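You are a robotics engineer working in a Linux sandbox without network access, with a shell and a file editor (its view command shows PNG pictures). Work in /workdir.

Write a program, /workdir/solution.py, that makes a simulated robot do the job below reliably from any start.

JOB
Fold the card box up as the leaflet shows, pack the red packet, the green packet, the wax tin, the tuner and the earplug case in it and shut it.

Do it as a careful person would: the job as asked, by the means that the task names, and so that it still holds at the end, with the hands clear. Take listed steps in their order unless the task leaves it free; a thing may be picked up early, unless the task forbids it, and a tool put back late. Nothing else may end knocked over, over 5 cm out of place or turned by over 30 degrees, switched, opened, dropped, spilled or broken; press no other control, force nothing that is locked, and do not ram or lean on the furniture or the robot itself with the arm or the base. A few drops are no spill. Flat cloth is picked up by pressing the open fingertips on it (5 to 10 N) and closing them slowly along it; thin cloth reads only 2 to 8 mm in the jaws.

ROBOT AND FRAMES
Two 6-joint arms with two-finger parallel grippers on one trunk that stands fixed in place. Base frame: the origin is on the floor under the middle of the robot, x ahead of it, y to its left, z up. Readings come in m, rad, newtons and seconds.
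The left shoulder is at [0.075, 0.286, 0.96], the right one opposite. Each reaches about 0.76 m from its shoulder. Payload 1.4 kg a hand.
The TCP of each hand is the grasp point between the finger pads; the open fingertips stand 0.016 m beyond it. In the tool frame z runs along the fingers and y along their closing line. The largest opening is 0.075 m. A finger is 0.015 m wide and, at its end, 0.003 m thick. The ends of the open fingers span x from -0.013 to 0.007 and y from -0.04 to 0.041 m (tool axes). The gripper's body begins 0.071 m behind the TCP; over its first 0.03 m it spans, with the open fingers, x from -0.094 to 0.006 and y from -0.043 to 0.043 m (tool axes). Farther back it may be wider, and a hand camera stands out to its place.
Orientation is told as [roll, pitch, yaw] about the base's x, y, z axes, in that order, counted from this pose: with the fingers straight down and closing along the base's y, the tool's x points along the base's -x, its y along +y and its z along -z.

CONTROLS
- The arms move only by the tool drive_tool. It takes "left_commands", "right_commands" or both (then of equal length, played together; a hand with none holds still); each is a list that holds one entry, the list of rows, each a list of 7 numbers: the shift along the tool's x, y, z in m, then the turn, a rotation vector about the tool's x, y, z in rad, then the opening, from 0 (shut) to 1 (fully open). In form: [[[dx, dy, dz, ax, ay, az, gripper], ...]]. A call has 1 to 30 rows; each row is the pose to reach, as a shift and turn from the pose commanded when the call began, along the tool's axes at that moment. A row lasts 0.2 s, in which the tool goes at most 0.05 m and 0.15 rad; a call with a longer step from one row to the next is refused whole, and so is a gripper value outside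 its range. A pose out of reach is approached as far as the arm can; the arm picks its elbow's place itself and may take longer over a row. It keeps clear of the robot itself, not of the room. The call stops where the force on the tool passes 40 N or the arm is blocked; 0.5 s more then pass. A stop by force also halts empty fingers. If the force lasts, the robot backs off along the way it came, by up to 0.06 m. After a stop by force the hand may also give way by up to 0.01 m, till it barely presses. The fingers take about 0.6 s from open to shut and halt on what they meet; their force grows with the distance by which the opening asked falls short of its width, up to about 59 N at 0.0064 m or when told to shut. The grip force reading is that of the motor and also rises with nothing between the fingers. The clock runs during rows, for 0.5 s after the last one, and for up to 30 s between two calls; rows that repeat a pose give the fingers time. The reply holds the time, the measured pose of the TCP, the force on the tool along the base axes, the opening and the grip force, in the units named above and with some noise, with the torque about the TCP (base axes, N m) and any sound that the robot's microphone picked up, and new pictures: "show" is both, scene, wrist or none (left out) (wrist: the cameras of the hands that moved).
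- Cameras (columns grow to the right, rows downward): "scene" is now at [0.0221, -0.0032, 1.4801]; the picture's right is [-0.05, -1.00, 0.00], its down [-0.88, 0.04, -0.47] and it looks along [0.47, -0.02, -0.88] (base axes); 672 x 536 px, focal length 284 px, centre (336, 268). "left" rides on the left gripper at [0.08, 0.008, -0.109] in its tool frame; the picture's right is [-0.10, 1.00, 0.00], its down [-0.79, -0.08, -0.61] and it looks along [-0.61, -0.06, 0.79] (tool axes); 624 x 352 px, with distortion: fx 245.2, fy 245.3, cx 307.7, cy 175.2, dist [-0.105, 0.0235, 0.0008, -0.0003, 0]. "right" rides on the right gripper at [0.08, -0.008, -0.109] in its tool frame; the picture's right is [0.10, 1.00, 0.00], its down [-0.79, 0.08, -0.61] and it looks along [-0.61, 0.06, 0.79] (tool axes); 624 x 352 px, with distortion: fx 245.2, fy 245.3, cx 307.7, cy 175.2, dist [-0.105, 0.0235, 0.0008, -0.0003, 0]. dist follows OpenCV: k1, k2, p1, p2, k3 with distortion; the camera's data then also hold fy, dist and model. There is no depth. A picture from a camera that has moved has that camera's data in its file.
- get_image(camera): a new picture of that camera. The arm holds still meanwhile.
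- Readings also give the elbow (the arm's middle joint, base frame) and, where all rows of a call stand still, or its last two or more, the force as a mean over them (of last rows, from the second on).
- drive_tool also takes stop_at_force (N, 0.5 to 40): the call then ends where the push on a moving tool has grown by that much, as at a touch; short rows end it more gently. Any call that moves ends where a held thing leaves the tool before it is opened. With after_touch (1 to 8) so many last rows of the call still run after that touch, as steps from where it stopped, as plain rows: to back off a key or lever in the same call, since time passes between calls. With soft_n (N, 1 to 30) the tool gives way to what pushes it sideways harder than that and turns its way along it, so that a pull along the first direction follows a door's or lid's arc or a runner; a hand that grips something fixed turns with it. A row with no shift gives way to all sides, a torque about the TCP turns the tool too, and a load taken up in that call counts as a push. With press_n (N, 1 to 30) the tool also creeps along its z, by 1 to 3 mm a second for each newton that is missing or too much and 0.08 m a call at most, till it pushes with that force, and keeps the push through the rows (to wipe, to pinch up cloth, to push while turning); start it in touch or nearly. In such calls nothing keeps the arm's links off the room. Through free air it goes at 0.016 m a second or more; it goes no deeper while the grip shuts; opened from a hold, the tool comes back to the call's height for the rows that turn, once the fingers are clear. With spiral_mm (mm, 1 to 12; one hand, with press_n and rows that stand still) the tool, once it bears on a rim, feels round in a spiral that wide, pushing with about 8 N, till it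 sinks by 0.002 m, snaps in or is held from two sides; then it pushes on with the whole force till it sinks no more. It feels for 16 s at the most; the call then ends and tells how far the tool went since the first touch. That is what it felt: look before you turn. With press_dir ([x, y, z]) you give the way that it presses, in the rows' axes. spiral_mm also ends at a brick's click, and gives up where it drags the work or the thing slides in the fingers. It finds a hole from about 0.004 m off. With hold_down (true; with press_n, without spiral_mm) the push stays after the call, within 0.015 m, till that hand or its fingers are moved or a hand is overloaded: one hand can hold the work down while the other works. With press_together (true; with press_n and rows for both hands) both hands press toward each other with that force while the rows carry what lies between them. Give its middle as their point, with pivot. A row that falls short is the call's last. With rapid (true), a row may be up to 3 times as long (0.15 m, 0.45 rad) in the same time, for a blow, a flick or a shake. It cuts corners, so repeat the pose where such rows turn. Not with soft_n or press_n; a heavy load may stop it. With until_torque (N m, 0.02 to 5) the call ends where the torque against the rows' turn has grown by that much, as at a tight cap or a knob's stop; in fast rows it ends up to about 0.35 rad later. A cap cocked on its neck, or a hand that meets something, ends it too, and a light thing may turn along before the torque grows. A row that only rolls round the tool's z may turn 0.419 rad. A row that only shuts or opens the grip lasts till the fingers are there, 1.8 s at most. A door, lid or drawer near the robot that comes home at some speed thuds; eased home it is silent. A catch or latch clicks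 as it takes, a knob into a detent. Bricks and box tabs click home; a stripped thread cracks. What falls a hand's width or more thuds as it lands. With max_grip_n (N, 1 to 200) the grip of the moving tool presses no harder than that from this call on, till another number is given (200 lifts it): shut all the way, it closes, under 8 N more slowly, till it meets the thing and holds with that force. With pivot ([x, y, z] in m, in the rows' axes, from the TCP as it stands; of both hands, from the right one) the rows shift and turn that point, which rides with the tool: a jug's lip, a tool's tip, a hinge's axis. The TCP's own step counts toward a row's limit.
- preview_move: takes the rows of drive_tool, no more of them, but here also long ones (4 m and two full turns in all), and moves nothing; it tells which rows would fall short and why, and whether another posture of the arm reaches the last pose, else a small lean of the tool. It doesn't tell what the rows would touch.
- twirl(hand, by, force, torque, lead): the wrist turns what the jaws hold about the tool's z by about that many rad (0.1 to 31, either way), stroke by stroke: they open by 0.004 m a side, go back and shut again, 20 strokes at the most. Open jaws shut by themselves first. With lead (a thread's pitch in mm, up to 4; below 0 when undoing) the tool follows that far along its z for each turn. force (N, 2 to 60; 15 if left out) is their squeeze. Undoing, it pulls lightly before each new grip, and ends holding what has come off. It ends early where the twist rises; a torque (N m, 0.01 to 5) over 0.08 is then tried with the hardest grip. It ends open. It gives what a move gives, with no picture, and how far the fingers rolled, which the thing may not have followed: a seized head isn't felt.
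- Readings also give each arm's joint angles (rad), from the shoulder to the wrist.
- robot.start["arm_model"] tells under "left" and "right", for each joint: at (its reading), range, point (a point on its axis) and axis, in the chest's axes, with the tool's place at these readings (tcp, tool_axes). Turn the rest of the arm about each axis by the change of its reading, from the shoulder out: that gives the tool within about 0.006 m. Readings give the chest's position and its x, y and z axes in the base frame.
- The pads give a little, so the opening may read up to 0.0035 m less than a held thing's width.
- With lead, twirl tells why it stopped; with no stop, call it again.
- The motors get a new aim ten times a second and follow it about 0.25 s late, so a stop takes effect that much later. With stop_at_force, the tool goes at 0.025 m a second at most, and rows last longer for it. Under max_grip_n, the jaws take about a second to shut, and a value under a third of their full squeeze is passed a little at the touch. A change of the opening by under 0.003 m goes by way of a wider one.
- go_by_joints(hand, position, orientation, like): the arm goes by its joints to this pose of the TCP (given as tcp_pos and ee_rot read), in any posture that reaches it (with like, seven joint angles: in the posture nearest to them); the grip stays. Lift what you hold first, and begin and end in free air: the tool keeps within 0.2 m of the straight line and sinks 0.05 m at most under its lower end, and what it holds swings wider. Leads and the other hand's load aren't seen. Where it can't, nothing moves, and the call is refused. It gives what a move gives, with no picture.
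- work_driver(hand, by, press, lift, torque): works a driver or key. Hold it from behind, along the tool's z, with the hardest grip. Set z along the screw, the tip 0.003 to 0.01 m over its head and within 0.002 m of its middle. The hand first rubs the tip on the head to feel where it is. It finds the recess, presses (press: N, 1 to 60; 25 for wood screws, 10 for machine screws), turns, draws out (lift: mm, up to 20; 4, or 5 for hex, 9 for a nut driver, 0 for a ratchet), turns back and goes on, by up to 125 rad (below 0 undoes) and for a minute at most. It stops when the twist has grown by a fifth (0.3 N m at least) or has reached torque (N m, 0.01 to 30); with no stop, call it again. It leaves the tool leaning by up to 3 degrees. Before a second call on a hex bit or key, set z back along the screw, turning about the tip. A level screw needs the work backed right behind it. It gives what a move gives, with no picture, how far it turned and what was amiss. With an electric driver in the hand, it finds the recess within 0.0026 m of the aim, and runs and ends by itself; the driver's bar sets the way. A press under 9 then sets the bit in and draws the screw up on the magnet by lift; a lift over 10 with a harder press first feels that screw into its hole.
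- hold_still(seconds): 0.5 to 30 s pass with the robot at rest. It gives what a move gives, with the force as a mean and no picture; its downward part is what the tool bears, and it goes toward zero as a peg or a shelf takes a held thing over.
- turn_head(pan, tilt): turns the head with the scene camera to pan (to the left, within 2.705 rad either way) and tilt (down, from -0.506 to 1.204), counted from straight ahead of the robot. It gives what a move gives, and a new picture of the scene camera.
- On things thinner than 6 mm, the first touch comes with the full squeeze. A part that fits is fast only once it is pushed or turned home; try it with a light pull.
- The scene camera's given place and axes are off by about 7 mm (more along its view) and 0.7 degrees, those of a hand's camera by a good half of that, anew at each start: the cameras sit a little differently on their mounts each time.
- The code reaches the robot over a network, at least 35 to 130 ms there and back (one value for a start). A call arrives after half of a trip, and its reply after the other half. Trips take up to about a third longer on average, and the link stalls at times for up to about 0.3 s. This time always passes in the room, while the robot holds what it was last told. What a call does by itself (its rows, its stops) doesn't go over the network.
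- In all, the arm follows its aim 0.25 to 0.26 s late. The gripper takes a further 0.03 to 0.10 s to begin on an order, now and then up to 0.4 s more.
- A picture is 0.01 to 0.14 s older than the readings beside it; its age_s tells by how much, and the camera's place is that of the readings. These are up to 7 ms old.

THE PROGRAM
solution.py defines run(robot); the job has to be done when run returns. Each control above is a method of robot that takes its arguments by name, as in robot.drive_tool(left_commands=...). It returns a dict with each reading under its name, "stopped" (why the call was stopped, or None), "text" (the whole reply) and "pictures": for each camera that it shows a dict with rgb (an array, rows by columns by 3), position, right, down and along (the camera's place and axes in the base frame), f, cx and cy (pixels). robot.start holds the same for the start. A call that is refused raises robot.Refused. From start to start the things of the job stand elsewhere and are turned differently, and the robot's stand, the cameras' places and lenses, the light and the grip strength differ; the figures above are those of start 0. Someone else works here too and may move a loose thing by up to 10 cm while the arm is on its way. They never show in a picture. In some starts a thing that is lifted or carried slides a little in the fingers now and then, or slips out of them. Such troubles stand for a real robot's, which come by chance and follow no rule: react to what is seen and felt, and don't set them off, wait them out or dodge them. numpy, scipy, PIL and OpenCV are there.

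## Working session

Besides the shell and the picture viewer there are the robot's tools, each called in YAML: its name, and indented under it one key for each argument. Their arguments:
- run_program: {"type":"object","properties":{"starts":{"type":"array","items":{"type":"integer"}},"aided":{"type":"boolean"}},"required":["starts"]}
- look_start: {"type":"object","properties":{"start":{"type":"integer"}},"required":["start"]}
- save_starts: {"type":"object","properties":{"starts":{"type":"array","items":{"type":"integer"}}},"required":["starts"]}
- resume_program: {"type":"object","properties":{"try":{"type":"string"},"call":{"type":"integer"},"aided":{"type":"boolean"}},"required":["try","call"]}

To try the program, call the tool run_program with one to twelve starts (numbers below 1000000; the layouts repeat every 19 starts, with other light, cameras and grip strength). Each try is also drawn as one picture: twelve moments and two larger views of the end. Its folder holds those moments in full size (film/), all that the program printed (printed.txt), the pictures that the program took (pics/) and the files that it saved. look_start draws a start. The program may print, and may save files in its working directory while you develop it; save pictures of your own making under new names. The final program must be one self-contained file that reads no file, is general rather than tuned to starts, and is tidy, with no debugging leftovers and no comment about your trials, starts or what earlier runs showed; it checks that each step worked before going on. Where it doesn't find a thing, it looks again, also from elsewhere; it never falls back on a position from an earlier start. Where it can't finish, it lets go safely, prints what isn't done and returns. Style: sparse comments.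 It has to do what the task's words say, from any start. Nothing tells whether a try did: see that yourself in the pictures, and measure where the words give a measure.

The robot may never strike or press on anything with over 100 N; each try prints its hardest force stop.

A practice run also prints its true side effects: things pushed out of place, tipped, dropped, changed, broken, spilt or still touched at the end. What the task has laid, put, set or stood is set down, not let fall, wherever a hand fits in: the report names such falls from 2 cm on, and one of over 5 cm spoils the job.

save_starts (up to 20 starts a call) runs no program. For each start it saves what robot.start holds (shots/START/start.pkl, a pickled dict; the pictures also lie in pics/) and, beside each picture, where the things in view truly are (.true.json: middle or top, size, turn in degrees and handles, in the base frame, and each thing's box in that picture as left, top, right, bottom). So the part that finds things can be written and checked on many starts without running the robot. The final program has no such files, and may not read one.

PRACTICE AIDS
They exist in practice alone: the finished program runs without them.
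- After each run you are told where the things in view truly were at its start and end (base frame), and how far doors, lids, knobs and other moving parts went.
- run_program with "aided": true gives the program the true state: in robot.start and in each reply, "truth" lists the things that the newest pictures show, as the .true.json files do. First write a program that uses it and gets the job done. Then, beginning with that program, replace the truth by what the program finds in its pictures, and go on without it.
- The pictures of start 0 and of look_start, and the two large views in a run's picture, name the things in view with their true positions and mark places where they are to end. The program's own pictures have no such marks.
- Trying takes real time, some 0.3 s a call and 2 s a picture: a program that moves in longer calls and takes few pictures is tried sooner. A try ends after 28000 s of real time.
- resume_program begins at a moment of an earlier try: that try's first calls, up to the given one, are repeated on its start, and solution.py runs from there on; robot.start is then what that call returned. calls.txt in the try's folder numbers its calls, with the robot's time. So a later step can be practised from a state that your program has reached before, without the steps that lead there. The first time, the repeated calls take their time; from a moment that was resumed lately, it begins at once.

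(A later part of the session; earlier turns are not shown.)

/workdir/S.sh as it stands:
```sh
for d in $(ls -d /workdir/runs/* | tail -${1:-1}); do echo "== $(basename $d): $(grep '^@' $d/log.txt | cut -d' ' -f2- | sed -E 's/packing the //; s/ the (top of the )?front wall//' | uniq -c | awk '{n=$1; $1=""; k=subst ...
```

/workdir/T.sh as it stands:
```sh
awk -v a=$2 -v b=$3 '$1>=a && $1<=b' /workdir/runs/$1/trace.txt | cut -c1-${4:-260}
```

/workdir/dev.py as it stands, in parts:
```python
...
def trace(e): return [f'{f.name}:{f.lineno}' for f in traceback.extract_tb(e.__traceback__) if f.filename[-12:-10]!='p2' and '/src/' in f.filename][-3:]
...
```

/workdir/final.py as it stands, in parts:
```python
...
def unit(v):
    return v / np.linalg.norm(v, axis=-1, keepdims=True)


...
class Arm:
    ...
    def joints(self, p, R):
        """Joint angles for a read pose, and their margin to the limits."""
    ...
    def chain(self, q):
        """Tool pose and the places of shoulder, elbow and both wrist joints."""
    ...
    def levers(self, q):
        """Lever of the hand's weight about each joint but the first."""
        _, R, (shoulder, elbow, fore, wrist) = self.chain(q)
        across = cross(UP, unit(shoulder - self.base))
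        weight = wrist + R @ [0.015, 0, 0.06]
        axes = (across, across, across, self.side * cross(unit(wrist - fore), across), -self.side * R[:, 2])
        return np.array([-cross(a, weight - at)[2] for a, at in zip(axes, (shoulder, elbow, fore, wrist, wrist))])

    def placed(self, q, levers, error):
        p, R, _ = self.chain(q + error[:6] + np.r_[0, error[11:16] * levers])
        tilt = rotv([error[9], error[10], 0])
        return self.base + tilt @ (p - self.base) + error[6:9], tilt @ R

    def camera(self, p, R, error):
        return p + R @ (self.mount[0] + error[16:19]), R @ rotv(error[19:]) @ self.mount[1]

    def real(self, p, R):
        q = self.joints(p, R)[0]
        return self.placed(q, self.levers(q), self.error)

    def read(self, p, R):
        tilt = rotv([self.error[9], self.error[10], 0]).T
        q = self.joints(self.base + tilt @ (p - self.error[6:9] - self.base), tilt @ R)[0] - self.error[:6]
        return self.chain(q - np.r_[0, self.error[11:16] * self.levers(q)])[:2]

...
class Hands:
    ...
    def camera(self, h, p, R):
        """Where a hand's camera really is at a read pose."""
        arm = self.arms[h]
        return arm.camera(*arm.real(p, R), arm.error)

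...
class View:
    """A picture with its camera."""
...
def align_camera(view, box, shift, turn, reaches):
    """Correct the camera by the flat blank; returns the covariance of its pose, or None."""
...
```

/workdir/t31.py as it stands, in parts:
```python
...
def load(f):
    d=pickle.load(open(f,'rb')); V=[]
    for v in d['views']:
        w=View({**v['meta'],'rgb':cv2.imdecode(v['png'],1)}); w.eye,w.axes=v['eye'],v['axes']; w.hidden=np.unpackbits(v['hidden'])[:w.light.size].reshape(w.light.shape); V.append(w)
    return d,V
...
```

```bash
cd /workdir && sh T.sh 097_start59 90 222 100 | grep -E 'lift_flap:(128|129|131)|take_flap:15[2-9]|grasp'; echo; sh T.sh 097_start59 646 672 140 | grep -v watch; sed -n '/^def calibrate/,$p' src/p4_vision.py
```

```text
97 lift_flap:128 l(-114,19,4) e(9,12,34) F(1,-1,18) g47.7/4 
98 lift_flap:129 l(-115,19,5) e(8,12,34) F(-1,-1,19) g44.3/14 
99 lift_flap:131 l(-114,19,8) e(0,12,34) F(-2,1,21) g43.9/13 ls=11
100 lift_flap:131 l(-112,19,13) e(-7,9,37) F(-3,-2,14) g42.9/6 ls=22
101 lift_flap:131 l(-105,20,10) e(-12,5,38) F(3,4,14) g21.8/0 ls=3
111 lift_flap:128 l(-115,18,5) e(9,11,34) F(-1,3,16) g49.0/11 
112 lift_flap:129 l(-115,17,5) e(8,11,34) F(-0,2,18) g48.8/10 
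113 lift_flap:131 l(-114,17,9) e(1,10,34) F(-0,4,17) g48.6/8 ls=15
114 lift_flap:131 l(-107,18,11) e(-3,8,36) F(3,1,16) g32.8/0 ls=5
125 lift_flap:128 l(-115,20,4) e(8,12,34) F(-0,0,18) g48.7/8 
126 lift_flap:129 l(-115,20,4) e(8,12,34) F(-0,0,18) g48.7/8 
127 lift_flap:131 l(-114,20,9) e(0,12,34) F(-1,-1,18) g44.4/10 ls=15
128 lift_flap:131 l(-110,20,11) e(-6,9,36) F(0,-2,19) g34.6/0 ls=6
129 lift_flap:131 l(-104,21,10) e(-11,5,38) F(3,-1,15) g19.6/0 
138 lift_flap:128 l(-115,20,4) e(8,13,33) F(1,-0,18) g48.2/4 
139 lift_flap:129 l(-115,20,4) e(9,13,34) F(-0,-1,18) g45.2/12 
140 lift_flap:131 l(-114,20,8) e(1,13,34) F(-1,1,19) g45.1/11 ls=17
141 lift_flap:131 l(-111,21,13) e(-6,10,38) F(-2,1,17) g44.6/8 ls=28
142 lift_flap:131 l(-108,21,16) e(-15,5,44) F(-2,-1,19) g40.9/16 ls=38
143 lift_flap:131 l(-105,21,18) e(-18,1,46) F(-2,-3,16) g40.9/17 ls=48
144 lift_flap:131 l(-101,21,21) e(-18,-1,48) F(-4,-3,14) g40.4/13 ls=59
151 take_flap:152 l(-108,21,15) e(-1,1,1) F(-1,0,-0) g22.9/0 
152 grasp:140 l(-108,22,16) e(0,1,2) F(0,-2,1) g2.1/58 y=157 ls=35
162 grasp:140 l(-94,1,25) e(-0,1,3) F(-1,1,0) g2.0/59 
175 lift_flap:128 l(114,20,4) e(-5,6,27) F(1,1,19) g47.9/2 
176 lift_flap:129 l(114,20,4) e(-5,6,27) F(1,-0,19) g47.2/10 
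177 lift_flap:131 l(113,20,8) e(3,8,26) F(1,-0,19) g46.5/8 rs=10
178 lift_flap:131 l(110,20,13) e(10,7,29) F(2,-1,19) g46.5/9 rs=22
179 lift_flap:131 l(109,20,16) e(19,4,34) F(2,-2,19) g41.6/11 rs=32
180 lift_flap:131 l(106,20,18) e(22,-1,37) F(3,-3,16) g41.5/10 rs=42
181 lift_flap:131 l(102,20,21) e(21,-3,40) F(2,2,13) g41.2/9 rs=53
188 take_flap:152 l(113,19,21) e(2,-1,6) F(2,1,2) g21.7/0 rs=10 z=2
189 grasp:140 l(113,20,18) e(1,-0,2) F(1,1,1) g0.0/44 rs=17 z=-0
198 take_flap:152 l(116,19,21) e(2,-1,7) F(1,0,2) g21.6/0 rs=11 z=2
199 grasp:140 l(114,19,21) e(1,-1,3) F(0,0,-0) g0.0/41 rs=17 z=-0
208 take_flap:152 l(116,19,21) e(1,-1,6) F(1,1,3) g21.1/0 rs=11 z=4
209 grasp:140 l(114,19,20) e(-0,-1,1) F(1,2,1) g0.0/46 rs=17 z=-0
218 take_flap:152 l(119,20,17) e(3,0,3) F(1,-1,0) g22.3/0 
219 grasp:140 l(114,18,23) e(-1,-2,4) F(4,3,-2) g2.3/59 y=284 rs=34

647 pin:226 r(11,2,28) e(1,2,4) F(2,1,0) g0.1/0 
648 pin:227 r(16,1,10) e(19,38,51) F(-0,0,12) g0.0/0 
649 stand_lid:400 l(-12,278,64) e(-2,1,1) F(-0,-1,2) g0.1/46 
650 stand_lid:401 l(-13,72,159) e(-1,4,-4) F(4,3,-3) g0.1/46 y=140 yaw=-1 back=82 lid=9
651 raise_back:423 l(-13,48,157) e(-1,3,-3) F(1,2,0) g0.1/45 back=90
653 recover:41 r(20,8,16) e(1,8,9) F(1,-1,2) g20.1/0 y=133
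654 recover:41 r(16,-25,34) e(-0,2,-3) F(3,2,-2) g20.2/0 y=40 back=61 lid=2
655 recover:41 r(14,-28,81) e(-2,-1,-5) F(1,1,-3) g20.2/0 
656 recover:41 l(-14,48,156) e(-0,1,-1) F(0,-0,-0) g19.6/0 y=28 yaw=2
657 recover:41 l(-23,74,180) e(-2,-4,-2) F(1,-0,-2) g19.6/0 back=46
658 recover:41 l(-22,74,231) e(-1,-3,-1) F(-2,-2,-2) g19.6/0 
659 recover:41 r(4,-289,187) e(0,2,0) F(4,3,1) g75.0/0 
660 recover:41 l(-39,281,165) e(-0,-2,-1) F(0,1,0) g75.0/0 
664 find_goods:42 r(2,-487,197) e(-1,2,3) F(-3,2,-1) g75.0/0 
666 approach:69 r(149,-282,65) e(-2,-0,1) F(-1,-0,-0) g75.0/0 
668 pack:77 r(150,-285,60) e(-1,0,1) F(-4,0,0) g57.5/0 
669 pack:78 r(151,-283,31) e(0,2,1) F(4,1,-1) g60.1/1 
670 pack:78 r(151,-285,29) e(-1,1,1) F(-1,-1,1) g56.5/0 
671 pack:79 r(151,-285,12) e(-0,1,2) F(1,0,2) g56.5/0 
672 pack:79 r(150,-285,10) e(-2,0,2) F(-2,-2,0) g56.5/0 
def calibrate(hands, h, box):
    """Find an arm's errors from its camera's pictures of the flat blank."""
    arm, shots = hands.arms[h], []
    for pose in survey_poses(arm, box, 11):
        with contextlib.suppress(Trouble):
            hands.travel(h, pose, wait=2)
            shots.append((hands.picture(h), *hands.reading(h)))
    if len(shots) < 6:
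        raise Trouble(f'the {h} hand cannot look at the blank')
    arm.hidden = gripper_mask([view for view, _, _ in shots])
    for rough in (True, False):
        sightings = []
        for view, p, R in shots:
            view.hidden, (view.eye, view.axes) = arm.hidden, hands.camera(h, p, R)
            if rough:
                swing_camera(view, box)
            spread = align_camera(view, box, 0.02, 0.1, (24, 16, 10, 6, 4) if rough else (10, 6, 4, 3))
            if spread is not None:
                q = arm.joints(p, R)[0]
                weight = np.linalg.inv(np.linalg.cholesky(spread + np.diag([0.0005] * 3 + [0.0015] * 3) ** 2))
                sightings.append((q, arm.levers(q), view.eye, view.axes, weight))
        arm.error, count = fit_arm(arm, sightings)
    if count < 7:
        raise Trouble(f'the pictures of the {h} camera disagree')
```

```bash
cd /workdir && cat > t33.py <<'E'
import glob,re,pickle,numpy as np,dev
for d in sorted(glob.glob('runs/0[89][0378]_*')):
    try: T=open(d+'/trace.txt').read()
    except: continue
    if len(T)<30000: continue
    st=pickle.load(open(sorted(glob.glob(d+'/state*.pkl'))[0],'rb'))[0]['arms']; e=st['left'].error; r=st['right'].error
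    z=[int(m) for m in re.findall(r'lift_flap:\d+ l\(-?\d+,-?\d+,(-?\d+)\) e\(-?\d+,-?\d+,[23]\d\)[^\n]*\n\d+ lift_flap:\d+ l\([^\n]*g[\d./]+ *\n\d+ lift',T)]
    pl=[tuple(map(int,m)) for m in re.findall(r'pin:\d+ l\((-?\d+),(-?\d+),(-?\d)\)',T)]
    pr=[tuple(map(int,m)) for m in re.findall(r'pin:\d+ r\((-?\d+),(-?\d+),(-?1?\d)\)',T)]
    print(d[5:8],d[14:],'z',np.median(z),'pinL',pl[0][2],pl[-1][2],'camL',(e[16:19]*1e3).round(),'j4',round(np.degrees(e[3]),1),'| pinR',pr[-1][2],'camR',(r[16:19]*1e3).round(),round(np.degrees(r[3]),1))
E
python t33.py; sed -n '/^def gripper_mask/,/^def calibrate/p' src/p4_vision.py
```

```text
080 18 z 1.0 pinL 2 2 camL [ 2.  4. -1.] j4 -0.3 | pinR 11 camR [-8. -1.  1.] -4.6
083 25 z -1.0 pinL -1 0 camL [-7.  3.  1.] j4 3.5 | pinR 9 camR [1. 4. 4.] 5.4
083 34 z 1.0 pinL 1 2 camL [-4.  0. 11.] j4 -1.3 | pinR 11 camR [-5.  2.  5.] -0.7
088 40 z 4.0 pinL 4 3 camL [-4. -3.  7.] j4 -8.3 | pinR 10 camR [ 3.  3. -2.] -0.5
088 47 z 0.5 pinL 1 1 camL [-3.  0. -1.] j4 0.2 | pinR 9 camR [ 7. -1. -3.] 1.6
088 48 z 0.5 pinL 2 2 camL [ 0.  1. -1.] j4 0.7 | pinR 9 camR [ 1.  1. -1.] 3.2
088 52 z 0.0 pinL 0 0 camL [ 2. -5.  0.] j4 1.9 | pinR 9 camR [-4. -3.  8.] 3.6
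088 54 z 5.0 pinL 5 5 camL [-7.  1.  8.] j4 -5.0 | pinR 10 camR [-0.  1.  2.] -3.4
088 56 z 2.0 pinL 2 2 camL [ 4.  1. -1.] j4 -0.3 | pinR 10 camR [ 3. -1.  2.] -4.7
097 59 z 4.0 pinL 4 4 camL [-4. -3.  8.] j4 -8.5 | pinR 10 camR [-5.  2.  3.] -0.5
097 65 z -1.0 pinL -1 0 camL [-1.  1.  9.] j4 3.0 | pinR 9 camR [-4.  1.  2.] -5.7
097 74 z 2.0 pinL 2 2 camL [ 2. -0.  4.] j4 -2.7 | pinR 12 camR [ 1.  0. -1.] -1.0
def gripper_mask(views):
    """The pixels that stay dark in all of a hand's pictures."""
    light = np.median([v.light / np.median(v.light[:150]) for v in views], 0)
    dark = light < (np.percentile(light[170:, 200:420], 25) + np.median(light[60:110, 220:400])) / 2
    _, parts = cv2.connectedComponents(dark.astype(np.uint8))
    gripper = parts == np.bincount(parts[-50:, 225:400][dark[-50:, 225:400]], minlength=1).argmax()
    return cv2.dilate(cv2.morphologyEx(gripper.astype(np.float32), cv2.MORPH_CLOSE, np.ones((25, 25))), np.ones((9, 9)))


def survey_poses(arm, box, count):
    """Varied poses from which the hand's camera sees much of the blank."""
    rng, found = np.random.default_rng(0), []
    for _ in range(1500):
        target = box.at(rng.uniform(-70, 70), rng.uniform(-110, 130), 0)
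        R = rz(arm.bearing(target)) @ ry(rng.uniform(-40, 25)) @ rx(rng.uniform(-45, 45)) @ rz(rng.uniform(-100, 100)) @ DOWN
        look, camera = R @ [-0.61, 0, 0.79], R @ [0.08, 0, -0.109]
        p = target + look * (rng.uniform(0.08, 0.13) + camera[2]) / min(look[2], -0.1) - camera
        if look[2] < -0.55 and arm.joints(p, R)[1] > 0.25 and arm.room(p, R) > 0.045:
            found.append((p, R, OPENING))
            if len(found) == 80:
                break
    if len(found) < count:
        raise Trouble(f'the {arm.name} hand cannot look at the blank')
    joints = np.array([arm.joints(p, R)[0] for p, R, _ in found]) * [1.5, 1.5, 1, 1, 1, 0.6]
    chosen = [0]
    while len(chosen) < count:
        chosen.append(np.linalg.norm(joints[:, None] - joints[chosen], axis=2).min(1).argmax())
    return [found[i] for i in sorted(chosen, key=lambda i: joints[i, 5])]


def fit_arm(arm, sightings):
    """The errors of an arm that explain where its camera was seen to be; strays are left out."""
    def misfit(error):
        parts = [(error - arm.PRIOR) / arm.SPREAD]
        for q, levers, eye, axes, weight in sightings:
            p, R = arm.camera(*arm.placed(q, levers, error), error)
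            parts.append(weight @ np.r_[p - eye, cv2.Rodrigues(R @ axes.T)[0][:, 0]])
        return np.concatenate(parts)
    error = arm.error
    while len(sightings) >= 4:
        fit = least_squares(misfit, error, x_scale=0.01, ftol=1e-3)
        error, off = fit.x, np.sqrt((fit.fun[len(error):].reshape(-1, 6) ** 2).mean(1))
        if off.max() < 2.5:
            note('cal', arm.name, len(off), off.mean(), 'off', np.degrees(fit.x[:6]), 'base', fit.x[6:9] * 1e3, 'sag', fit.x[11:16] * 100, 'cam', fit.x[16:19] * 1e3)
            return error, len(sightings)
        del sightings[off.argmax()]
    raise Trouble(f'the {arm.name} camera does not make out the blank')


def calibrate(hands, h, box):
```

```bash
cd /workdir && sh S.sh 60 | grep '^==' | grep -E '08[038]_' | cut -c1-140; for d in runs/0{77,80,83,88,97}_*; do s=${d##*start}; echo "$((s%19)) $s $(grep '^cal left' $d/log.txt | tail -1 | cut -c10-140 | tr -s ' ') $(grep '^cal right' $d/log.txt | tail -1 | cut -c14-56| tr -s ' ')"; done | sort -n | awk '{k[$1]++; l[NR]=$0; n[NR]=$1} END{for(i=1;i<=NR;i++) if(k[n[i]]>1) print l[i]}' | head -16
```

```text
== 080_start11: left side x3, right side x3, bending x3, tuner x8,  flats 4
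== 080_start18: right side x3, right wing x4, right back ear x2, tuner x8,  flats 6
== 080_start3: right front ear x2, locking x2, right back ear x2,  flats 3
== 080_start4: right front ear x2, locking x4, right back ear x2,  flats 7
== 080_start7: bending x3, right back ear x2,  flats 3
== 080_start9: tuner x8,  flats 5
== 083_start20: right front ear x2, bending x3, right back ear x3,  flats 4
== 083_start24: green packet x2,  flats 3
== 083_start25: left side x3, right side x3, right front ear x3, locking x4, right back ear x3,  flats 5
== 083_start27: left side x3, locking x8,  flats 7
== 083_start31: right front ear x2, locking x2, right back ear x3,  flats 3
== 083_start32: right front ear x2, right back ear x2, tuner x2,  flats 4
== 083_start34: left side x3, right back ear x2,  flats 7
== 083_start36: bending x3, right back ear x2,  flats 8
== 088_start38: right front ear x2, bending x8,  flats 3
== 088_start40: right front ear x2, bending x3, flap x4,  flats 12
== 088_start41: right front ear x2, bending x3, locking x4,  flats 3
== 088_start42: right back ear x2,  flats 6
== 088_start47: left side x3, bending x3, right back ear x2,  flats 6
== 088_start48: left side x3, bending x3, flap x4, left wing x7, right back ear x2, red packet x2, tuner x2,  flats 11
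== 088_start49: left side x3, right back ear x2,  flats 4
== 088_start52: left side x3, right side x4, bending x4, locking x4, right back ear x2,  flats 5
== 088_start54: right front ear x2, bending x4, earplug case x2,  flats 10
== 088_start56: bending x5, flap x4, right back ear x2,  flats 5
0 0 11 0.66 off [-0.1 0.1 0.9 1. -1. -0.5] base [26. 5.2 1.5] sag [ 1.1 1.7 9.8 7.8 12.4] cam [-4.2 2.5 4.1] 0.89 off [ 0.4 0.4 -0.5 -1.1 1.2 2.1] ba
0 38 11 0.84 off [ 0.1 -0.1 1.2 0.9 -1.1 -0.7] base [6.8 1.1 0.5] sag [1.2 1.4 8. 7.2 8.9] cam [ 1. -1.1 0.1] 1.17 off [-0.1 0.8 -1.2 -0.8 1.2 3. ] ba
1 20 11 0.72 off [ 0.1 -0.3 0.4 -0.8 0.6 2.1] base [-2.7 9.8 2.5] sag [ 1.4 1.8 8.2 11.8 9.5] cam [-2.6 -1.7 -7.1] 0.95 off [-0.3 0.8 0. 0.7 -1.7 1.3] ba
1 77 11 0.96 off [ 0.5 -0.5 0.3 -0.5 0.6 1.7] base [10.9 6.6 0.7] sag [ 1.7 1.5 6.2 11.8 13.2] cam [ 5.7 -4. 0.6] 0.89 off [-0.8 0.5 0.3 0.7 -1.7 1.6] ba
2 2 11 1.32 off [ 0.6 -0.6 0.3 -8.3 -0.5 3.7] base [-38.6 11.5 4.8] sag [ 1.7 1.9 7.7 12. 10.1] cam [-1.3 2.2 6.4] 0.64 off [-0.9 0.1 -0.2 -0.6 -0.6 -1.1] ba
2 40 11 1.26 off [ 0.7 -0.4 0.1 -8.3 -0.5 3.3] base [-31.2 10. 4.7] sag [ 2. 2.5 7.2 10.7 13.4] cam [-3.6 -3.3 6.9] 0.86 off [-1.3 0.3 -0.5 -0.5 -0.5 -1.4] ba
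2 59 11 1.41 off [ 0.1 0.1 0.1 -8.5 -0.6 3.8] base [-57.6 -1. 5.9] sag [ 1.8 2.4 10. 15.1 19.7] cam [-4.1 -3.5 7.6] 0.85 off [-0.4 0.5 -0.4 -0.5 -0.6 -0.8] ba
3 3 11 1.04 off [-0.5 0.4 0.4 -0.9 -1.8 2.1] base [0.4 7.1 1.2] sag [1.4 1.6 7.4 5.8 4.6] cam [ 1.9 -3.3 -0.1] 1.01 off [ 0.4 0.3 0.1 -1.3 1. -0.7] ba
3 41 10 0.86 off [-0.5 0.4 0.3 -0.8 -1.8 1.9] base [-7.5 -1. 1.3] sag [ 1.4 1.5 8.3 7. 14.6] cam [ 1.1 -0.4 1.4] 1.02 off [ 0.3 0.4 -0.2 -1.2 1.1 -0.3] ba
4 4 11 0.9 off [-0.4 0.5 -0. -0.1 0.6 -0.6] base [-14.8 -5. 1. ] sag [ 1.1 1.7 9.7 11.3 8.5] cam [ 0.1 -0.4 5.7] 0.85 off [ 0.9 0.4 -0.2 -4.3 0.6 1.3] ba
4 4 11 0.91 off [-0.4 0.5 -0.1 -0. 0.5 -0.6] base [-15. -4.7 0.9] sag [ 1. 1.5 10.5 11.1 5.8] cam [ 0.1 -0.4 5.8] 0.9 off [ 0.9 0.6 -0.2 -4.4 0.6 1.3] bas
4 42 11 0.77 off [-0.1 0.4 -0.2 0.1 0.6 -1.2] base [-10.2 -8.6 0.7] sag [ 1.2 1.7 9.8 10.9 10. ] cam [ 4.8 -1.7 3.3] 0.78 off [ 0.6 0.6 -0.2 -4.6 0.7 1.7] ba
5 24 10 0.9 off [ 1.4 -0.5 0.7 1.8 1.6 -0.9] base [11.4 -2.9 -0. ] sag [ 1.3 1.3 7.4 9.5 10.5] cam [-4.2 -4.1 1.5] 1.14 off [-0.8 0.3 0.7 1.3 -0.5 1.4] ba
5 62 11 0.89 off [ 0.6 -0.3 0.6 1.8 1.7 -1.1] base [18.6 1.2 -0.5] sag [ 1.1 1.6 7.6 11. 10.7] cam [-1. -0.1 -0.4] 0.89 off [-0.2 0.2 0.6 1.1 -0.4 0.9] ba
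6 25 11 0.85 off [ 0.2 -0. 0.9 3.5 0.7 0.6] base [ 21.3 -10.1 -1.2] sag [ 1.2 1.1 9.9 13.5 10.2] cam [-7.3 3.2 1. ] 1.45 off [-1. 0.8 -0.7 5.4 -1. -0.7] ba
6 63 11 0.74 off [-0.5 0.1 1. 3.1 0.7 0.5] base [13.2 3.6 0.1] sag [ 0.9 1.5 6.8 11.8 11.3] cam [-0.5 0.5 -3.4] 1.1 off [-0.2 0.2 -0.6 5.6 -1.3 -0.1] basgrep: /workdir/runs/087_start103/log.txt: No such file or directory
grep: /workdir/runs/087_start103/log.txt: No such file or directory
grep: /workdir/runs/087_start103/log.txt: No such file or directory
grep: /workdir/runs/087_start103/log.txt: No such file or directory
tail: cannot open '/workdir/runs/087_start103/log.txt' for reading: No such file or directory
grep: /workdir/runs/087_start112/log.txt: No such file or directory
grep: /workdir/runs/087_start112/log.txt: No such file or directory
grep: /workdir/runs/087_start112/log.txt: No such file or directory
grep: /workdir/runs/087_start112/log.txt: No such file or directory
tail: cannot open '/workdir/runs/087_start112/log.txt' for reading: No such file or directory
```

```bash
cd /workdir && cat > t34.py <<'E'
import sys,json,dev
from dev import *
from multiprocessing import Pool
def one(a):
    d,h=a
    n=min(int(f.split('state')[1][:-4]) for f in glob.glob(d+'/state*.pkl')); H,j,_=pickle.load(open(f'{d}/state{n}.pkl','rb')); arm=H['arms'][h]
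    fl=[vec(*map(float,l.split('[')[1].split(']')[0].split())) for l in open(d+'/log.txt') if l.startswith('flat')]
    b=fl[0]; box=Box(b[0]/1e3,b[1]/1e3,b[2]) if h=='left' else j['box']; S=[]
    for f in sorted(glob.glob(f'{d}/pics/*_{h}.json'))[1:12]:
        m=json.load(open(f)); m={**m.get('camera',m)} if isinstance(m.get('camera'),dict) else m
        v=View({**m,'rgb':cv2.imread(f[:-4]+'png')[...,::-1]}); R=v.axes@arm.mount[1].T; p=v.eye-R@arm.mount[0]
        v.hidden=arm.hidden; v.eye,v.axes=arm.camera(*arm.real(p,R),arm.error); sp=align_camera(v,box,.02,.1,(10,6,4,3))
        if sp is not None:
            q=arm.joints(p,R)[0]; S.append((q,arm.levers(q),v.eye,v.axes,np.linalg.inv(np.linalg.cholesky(sp+np.diag([.0005]*3+[.0015]*3)**2))))
    arm.hidden=0
    return d[5:],h,arm,S
D=[d for d in sorted(glob.glob('runs/0[89][0378]_*')) if os.path.exists(d+'/trace.txt') and os.path.getsize(d+'/trace.txt')>12000 and open(d+'/log.txt').read(4)=='flat']
pickle.dump(Pool(2).map(one,[(d,h) for d in D for h in('left','right')]),open('sight.pkl','wb')); print(len(D))
E
cat runs/097_start59/pics/009_left.json | tr -d ' \n' | cut -c1-400; echo; time python t34.py
cat > t35.py <<'E'
import dev
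from dev import *
A=pickle.load(open('sight.pkl','rb'))
def fit(arm,S,spread,extra,n):
    def mis(e):
        P=[(e[:22]-arm.PRIOR)/spread,e[22:]/.02]
        for q,l,eye,ax,w in S:
            p,R=arm.placed(q,l,e); p=p+extra(arm,q+e[:6],R,e[22:]); p,R=arm.camera(p,R,e[:22]); P.append(w@np.r_[p-eye,cv2.Rodrigues(R@ax.T)[0][:,0]])
        return np.concatenate(P)
    f=least_squares(mis,np.r_[arm.error,[0]*n],x_scale=.01,ftol=1e-3); return f.x,np.sqrt((f.fun[22+n:]**2).mean())
def none(*a): return 0
def links(arm,q,R,e):
    _,_,(s,el,f,w)=arm.chain(q); return e[0]*unit(s-arm.base)+e[1]*unit(el-s)+e[2]*unit(f-el)+e[3]*unit(w-f)
if __name__=='__main__':
  for d,h,arm,S in A:
    if abs(arm.error[3])>.085:
        wide=arm.SPREAD.copy(); wide[:9]*=3; tilt=wide.copy(); tilt[9:11]=.05
        e0,r0=fit(arm,S,wide,none,0); e1,r1=fit(arm,S,tilt,none,0); e2,r2=fit(arm,S,wide,links,4)
        print(d[9:],h[0],len(S),f'j4 {np.degrees(e0[3]):.1f} r {r0:.2f}',e0[16:19]*1e3,f'| tilt {r1:.2f}',np.degrees(e1[9:11]),e1[16:19]*1e3,f'| links {r2:.2f}',e2[22:]*1e3,e2[16:19]*1e3)
E
python t35.py
```

```text
{"position":[0.3346,0.3853,0.9357],"right":[0.9759,-0.1757,0.1288],"down":[-0.2098,-0.5978,0.7737],"along":[-0.059,-0.7822,-0.6203],"f":245.2,"cx":307.7,"cy":175.2,"fy":245.3,"dist":[-0.105,0.0235,0.0008,-0.0003,0],"model":"radial","age_s":0.049}

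33
25 r 11 j4 5.3 r 1.63 [0.3 3.6 4.1] | tilt 1.62 [ 1.  -0.3] [0.3 3.6 3.9] | links 1.46 [-8.8 -3.3  1.   5.3] [0.5 3.7 0.1]
27 r 11 j4 -5.8 r 1.05 [-3.9  2.5  2.1] | tilt 1.03 [-0.5 -1.2] [-4.   2.4  2.2] | links 0.76 [-12.4  -3.6  -1.3   3. ] [-3.1  2.3 -2.5]
40 l 11 j4 -8.4 r 1.37 [-3.2 -2.5  5.8] | tilt 1.35 [-0.1 -0.8] [-3.2 -2.5  5.6] | links 0.99 [ 1.2 -4.8 -4.7 -3.5] [-2.8 -2.4  3.6]
54 l 11 j4 -5.1 r 0.95 [-7.8  1.3  6.5] | tilt 0.91 [-0.1 -1.3] [-7.7  1.3  6.5] | links 0.82 [-2.1 -2.6 -2.4 -2.4] [-7.   1.4  3.8]
59 l 11 j4 -8.6 r 1.52 [-3.4 -3.1  6.6] | tilt 1.48 [-0.1 -1.3] [-3.3 -3.   6.3] | links 1.04 [-3.4 -4.3 -4.2 -1. ] [-2.6 -3.1  1.5]
63 r 11 j4 5.5 r 1.21 [-2.5  0.6 -0.4] | tilt 1.20 [ 0.5 -0.4] [-2.5  0.6 -0.6] | links 1.04 [-5.5 -2.9 -1.  -1.4] [-1.8  0.2 -3.2]
65 r 11 j4 -5.8 r 0.99 [-3.9  2.2  2.1] | tilt 0.97 [-0.2 -1.1] [-4.   2.2  2. ] | links 0.83 [-9.  -1.6 -0.7  1.1] [-3.7  2.3 -0.9]
real	0m19.671s
user	0m34.393s
sys	0m0.842s
```

```bash
cd /workdir && cat > t36.py <<'E'
from t35 import *
import re
from multiprocessing import Pool
def pos(arm,q): return arm.chain(q)[0]-vec(.4,.15,.8)
def scale(arm,q,R,e): return e[0]*pos(arm,q)
def diag(arm,q,R,e): return e*pos(arm,q)
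def affine(arm,q,R,e): return e.reshape(3,3)@pos(arm,q)
def radial(arm,q,R,e): return e[0]*unit(arm.chain(q)[2][0]-arm.base)
V=dict(none=(none,0),links=(links,4),scale=(scale,1),diag=(diag,3),affine=(affine,9),radial=(radial,1))
def one(a):
    d,h,arm,S=a; wide=arm.SPREAD.copy(); wide[:9]*=2; o={}
    T=open(f'runs/{d}/trace.txt').read(); pl=[int(m) for m in re.findall(r'pin:\d+ l\(-?\d+,-?\d+,(-?\d)\)',T)]
    pose=(arm.root*[1,1,0]+vec(.29,-.11,.736),rz(-20)@rx(0)@DOWN); q=arm.joints(*arm.read(*pose))[0]
    for k,(f,n) in V.items():
        e,r=fit(arm,S,wide,f,n); p,R=arm.placed(q,arm.levers(q),e); p=p+f(arm,q+e[:6],R,e[22:])
        o[k]=np.r_[r,np.degrees(e[3]),np.mean(pl)+(p-pose[0])[2]*1e3,e[16:19]*1e3,e[22:]*1e3]
    return o
O=Pool(2).map(one,A); L=np.array([a[1]=='left' for a in A]); np.set_printoptions(precision=2)
for k in V:
    X=np.array([o[k] for o in O]); print(k,'r',X[:,0].mean().round(2),'z',X[L,2].mean().round(1),X[L,2].std().round(2),'cam',X[:,3:6].mean(0),X[:,3:6].std(0))
    if X.shape[1]>6:
      for m in (L,~L): print('   mean',X[m,6:].mean(0).round(1),'std',X[m,6:].std(0).round(1),'slope',np.polyfit(X[m,1],X[m,6:],1)[0].round(1))
E
time python t36.py
```

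```text
none r 0.93 z 0.2 1.2 cam [-0.76  0.43  0.92] [3.32 2.24 3.5 ]
links r 0.82 z -1.5 1.26 cam [-0.36  0.48 -1.35] [3.31 2.24 3.4 ]
   mean [-2.6 -1.1 -1.4 -0.8] std [1.4 1.2 1.2 1.3] slope [-0.2  0.2  0.3  0.1]
   mean [-6.  -1.8 -0.5  0.6] std [3.3 1.4 1.4 1.7] slope [-0.1 -0.1  0.1  0.1]
scale r 0.86 z 0.3 1.26 cam [-0.12  0.48  0.62] [3.28 2.24 3.44]
   mean [-6.4] std [3.8] slope [0.9]
   mean [-10.1] std [4.] slope [-0.3]
diag r 0.82 z -1.0 1.48 cam [0.01 0.52 0.34] [3.3  2.27 3.44]
   mean [-6.  -8.7  5.6] std [4.6 4.6 8. ] slope [1.1 0.6 1.4]
   mean [ -3.6 -14.9  -0.5] std [6.3 3.8 8. ] slope [-0.9 -0.  -0.1]
affine r 0.76 z -1.0 1.58 cam [-0.01  0.6   0.32] [3.28 2.29 3.47]
   mean [-6.3  1.9 -4.7  2.  -7.7  6.8  0.5  1.1  5.2] std [ 4.6  3.8  7.3  4.   4.9 12.3  2.6  3.   8.6] slope [ 1.   0.1 -0.  -0.3  0.6 -1.4  0.1  0.3  1.6]
   mean [ -3.6  -0.8  -0.8   4.3 -15.    3.    2.8   0.8   0.5] std [ 6.3  4.6 10.3  5.9  4.2 11.   3.4  5.5  8.7] slope [-0.8  0.4  0.7 -0.1  0.1 -0.   0.1  0.6  0.4]
radial r 0.86 z -1.5 1.0 cam [-0.41  0.48 -0.98] [3.32 2.22 3.32]
   mean [-4.2] std [1.9] slope [0.4]
   mean [-7.6] std [3.] slope [-0.2]
real	0m21.037s
user	0m38.149s
sys	0m0.067s
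```

```bash
cd /workdir && ls && wc -l src/*.py && cat exp.py
```

```text
C.sh
L.sh
M.sh
S.sh
T.sh
__pycache__
build.py
cal.pkl
cal8a.pkl
cal8b.pkl
col.py
dev.py
dry.py
exp.py
exp_cal.py
exp_main.py
final.py
fit.py
good
kin.py
lib.py
lk.py
mont.py
old
pics
probe.pkl
probe2.pkl
runs
shots
sight.pkl
solution.py
src
start0
stub.py
t10.py
t11.py
t12.py
t13.py
t14.py
t15.py
t16.py
t17.py
t18.py
t19.py
t19b.py
t2.py
t20.py
t21.py
t22.py
t23.py
t24.py
t3.py
t30.py
t31.py
t32.py
t33.py
t34.py
t35.py
t36.py
t7.py
t8.py
t9.py
view
vis.py
  188 src/p1_arm.py
  169 src/p2_motion.py
  130 src/p3_box.py
  216 src/p4_vision.py
   66 src/p4b_track.py
   91 src/p5_moves.py
   86 src/p5b_push.py
  485 src/p6_job.py
  160 src/p7_goods.py
  123 src/p8_main.py
 1714 total
from dev import *
MODE[0]='eye'
class Stop(Exception): pass
def main(robot):
    global FROM
    if isinstance(FROM,list):
        def off(c):
            return abs(float(open(f'/workdir/runs/{c[0]}/calls.txt').readlines()[c[1]-1].split()[1])-robot.start['t'])
        FROM=min(FROM,key=off)
    J=begin(robot,*FROM)
    if not FROM: J.prepare()
    else:
        at=[l.split(' ',1)[1].strip() for l in open(f'/workdir/runs/{FROM[0]}/log.txt') if l.startswith(f'@{FROM[1]} ')]; old=Bench.achieve
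        def achieve(s,what,*a):
            if at and what.replace('folding the ','')!=at[0]: return
            at.clear(); old(s,what,*a[:3],2)
        Bench.achieve=achieve
    if STOP:
        def stop(*a): raise Stop()
        setattr(Job,STOP,stop)
    J.fold_up(); J.fill(); J.close()
FROM=()
STOP=None
```

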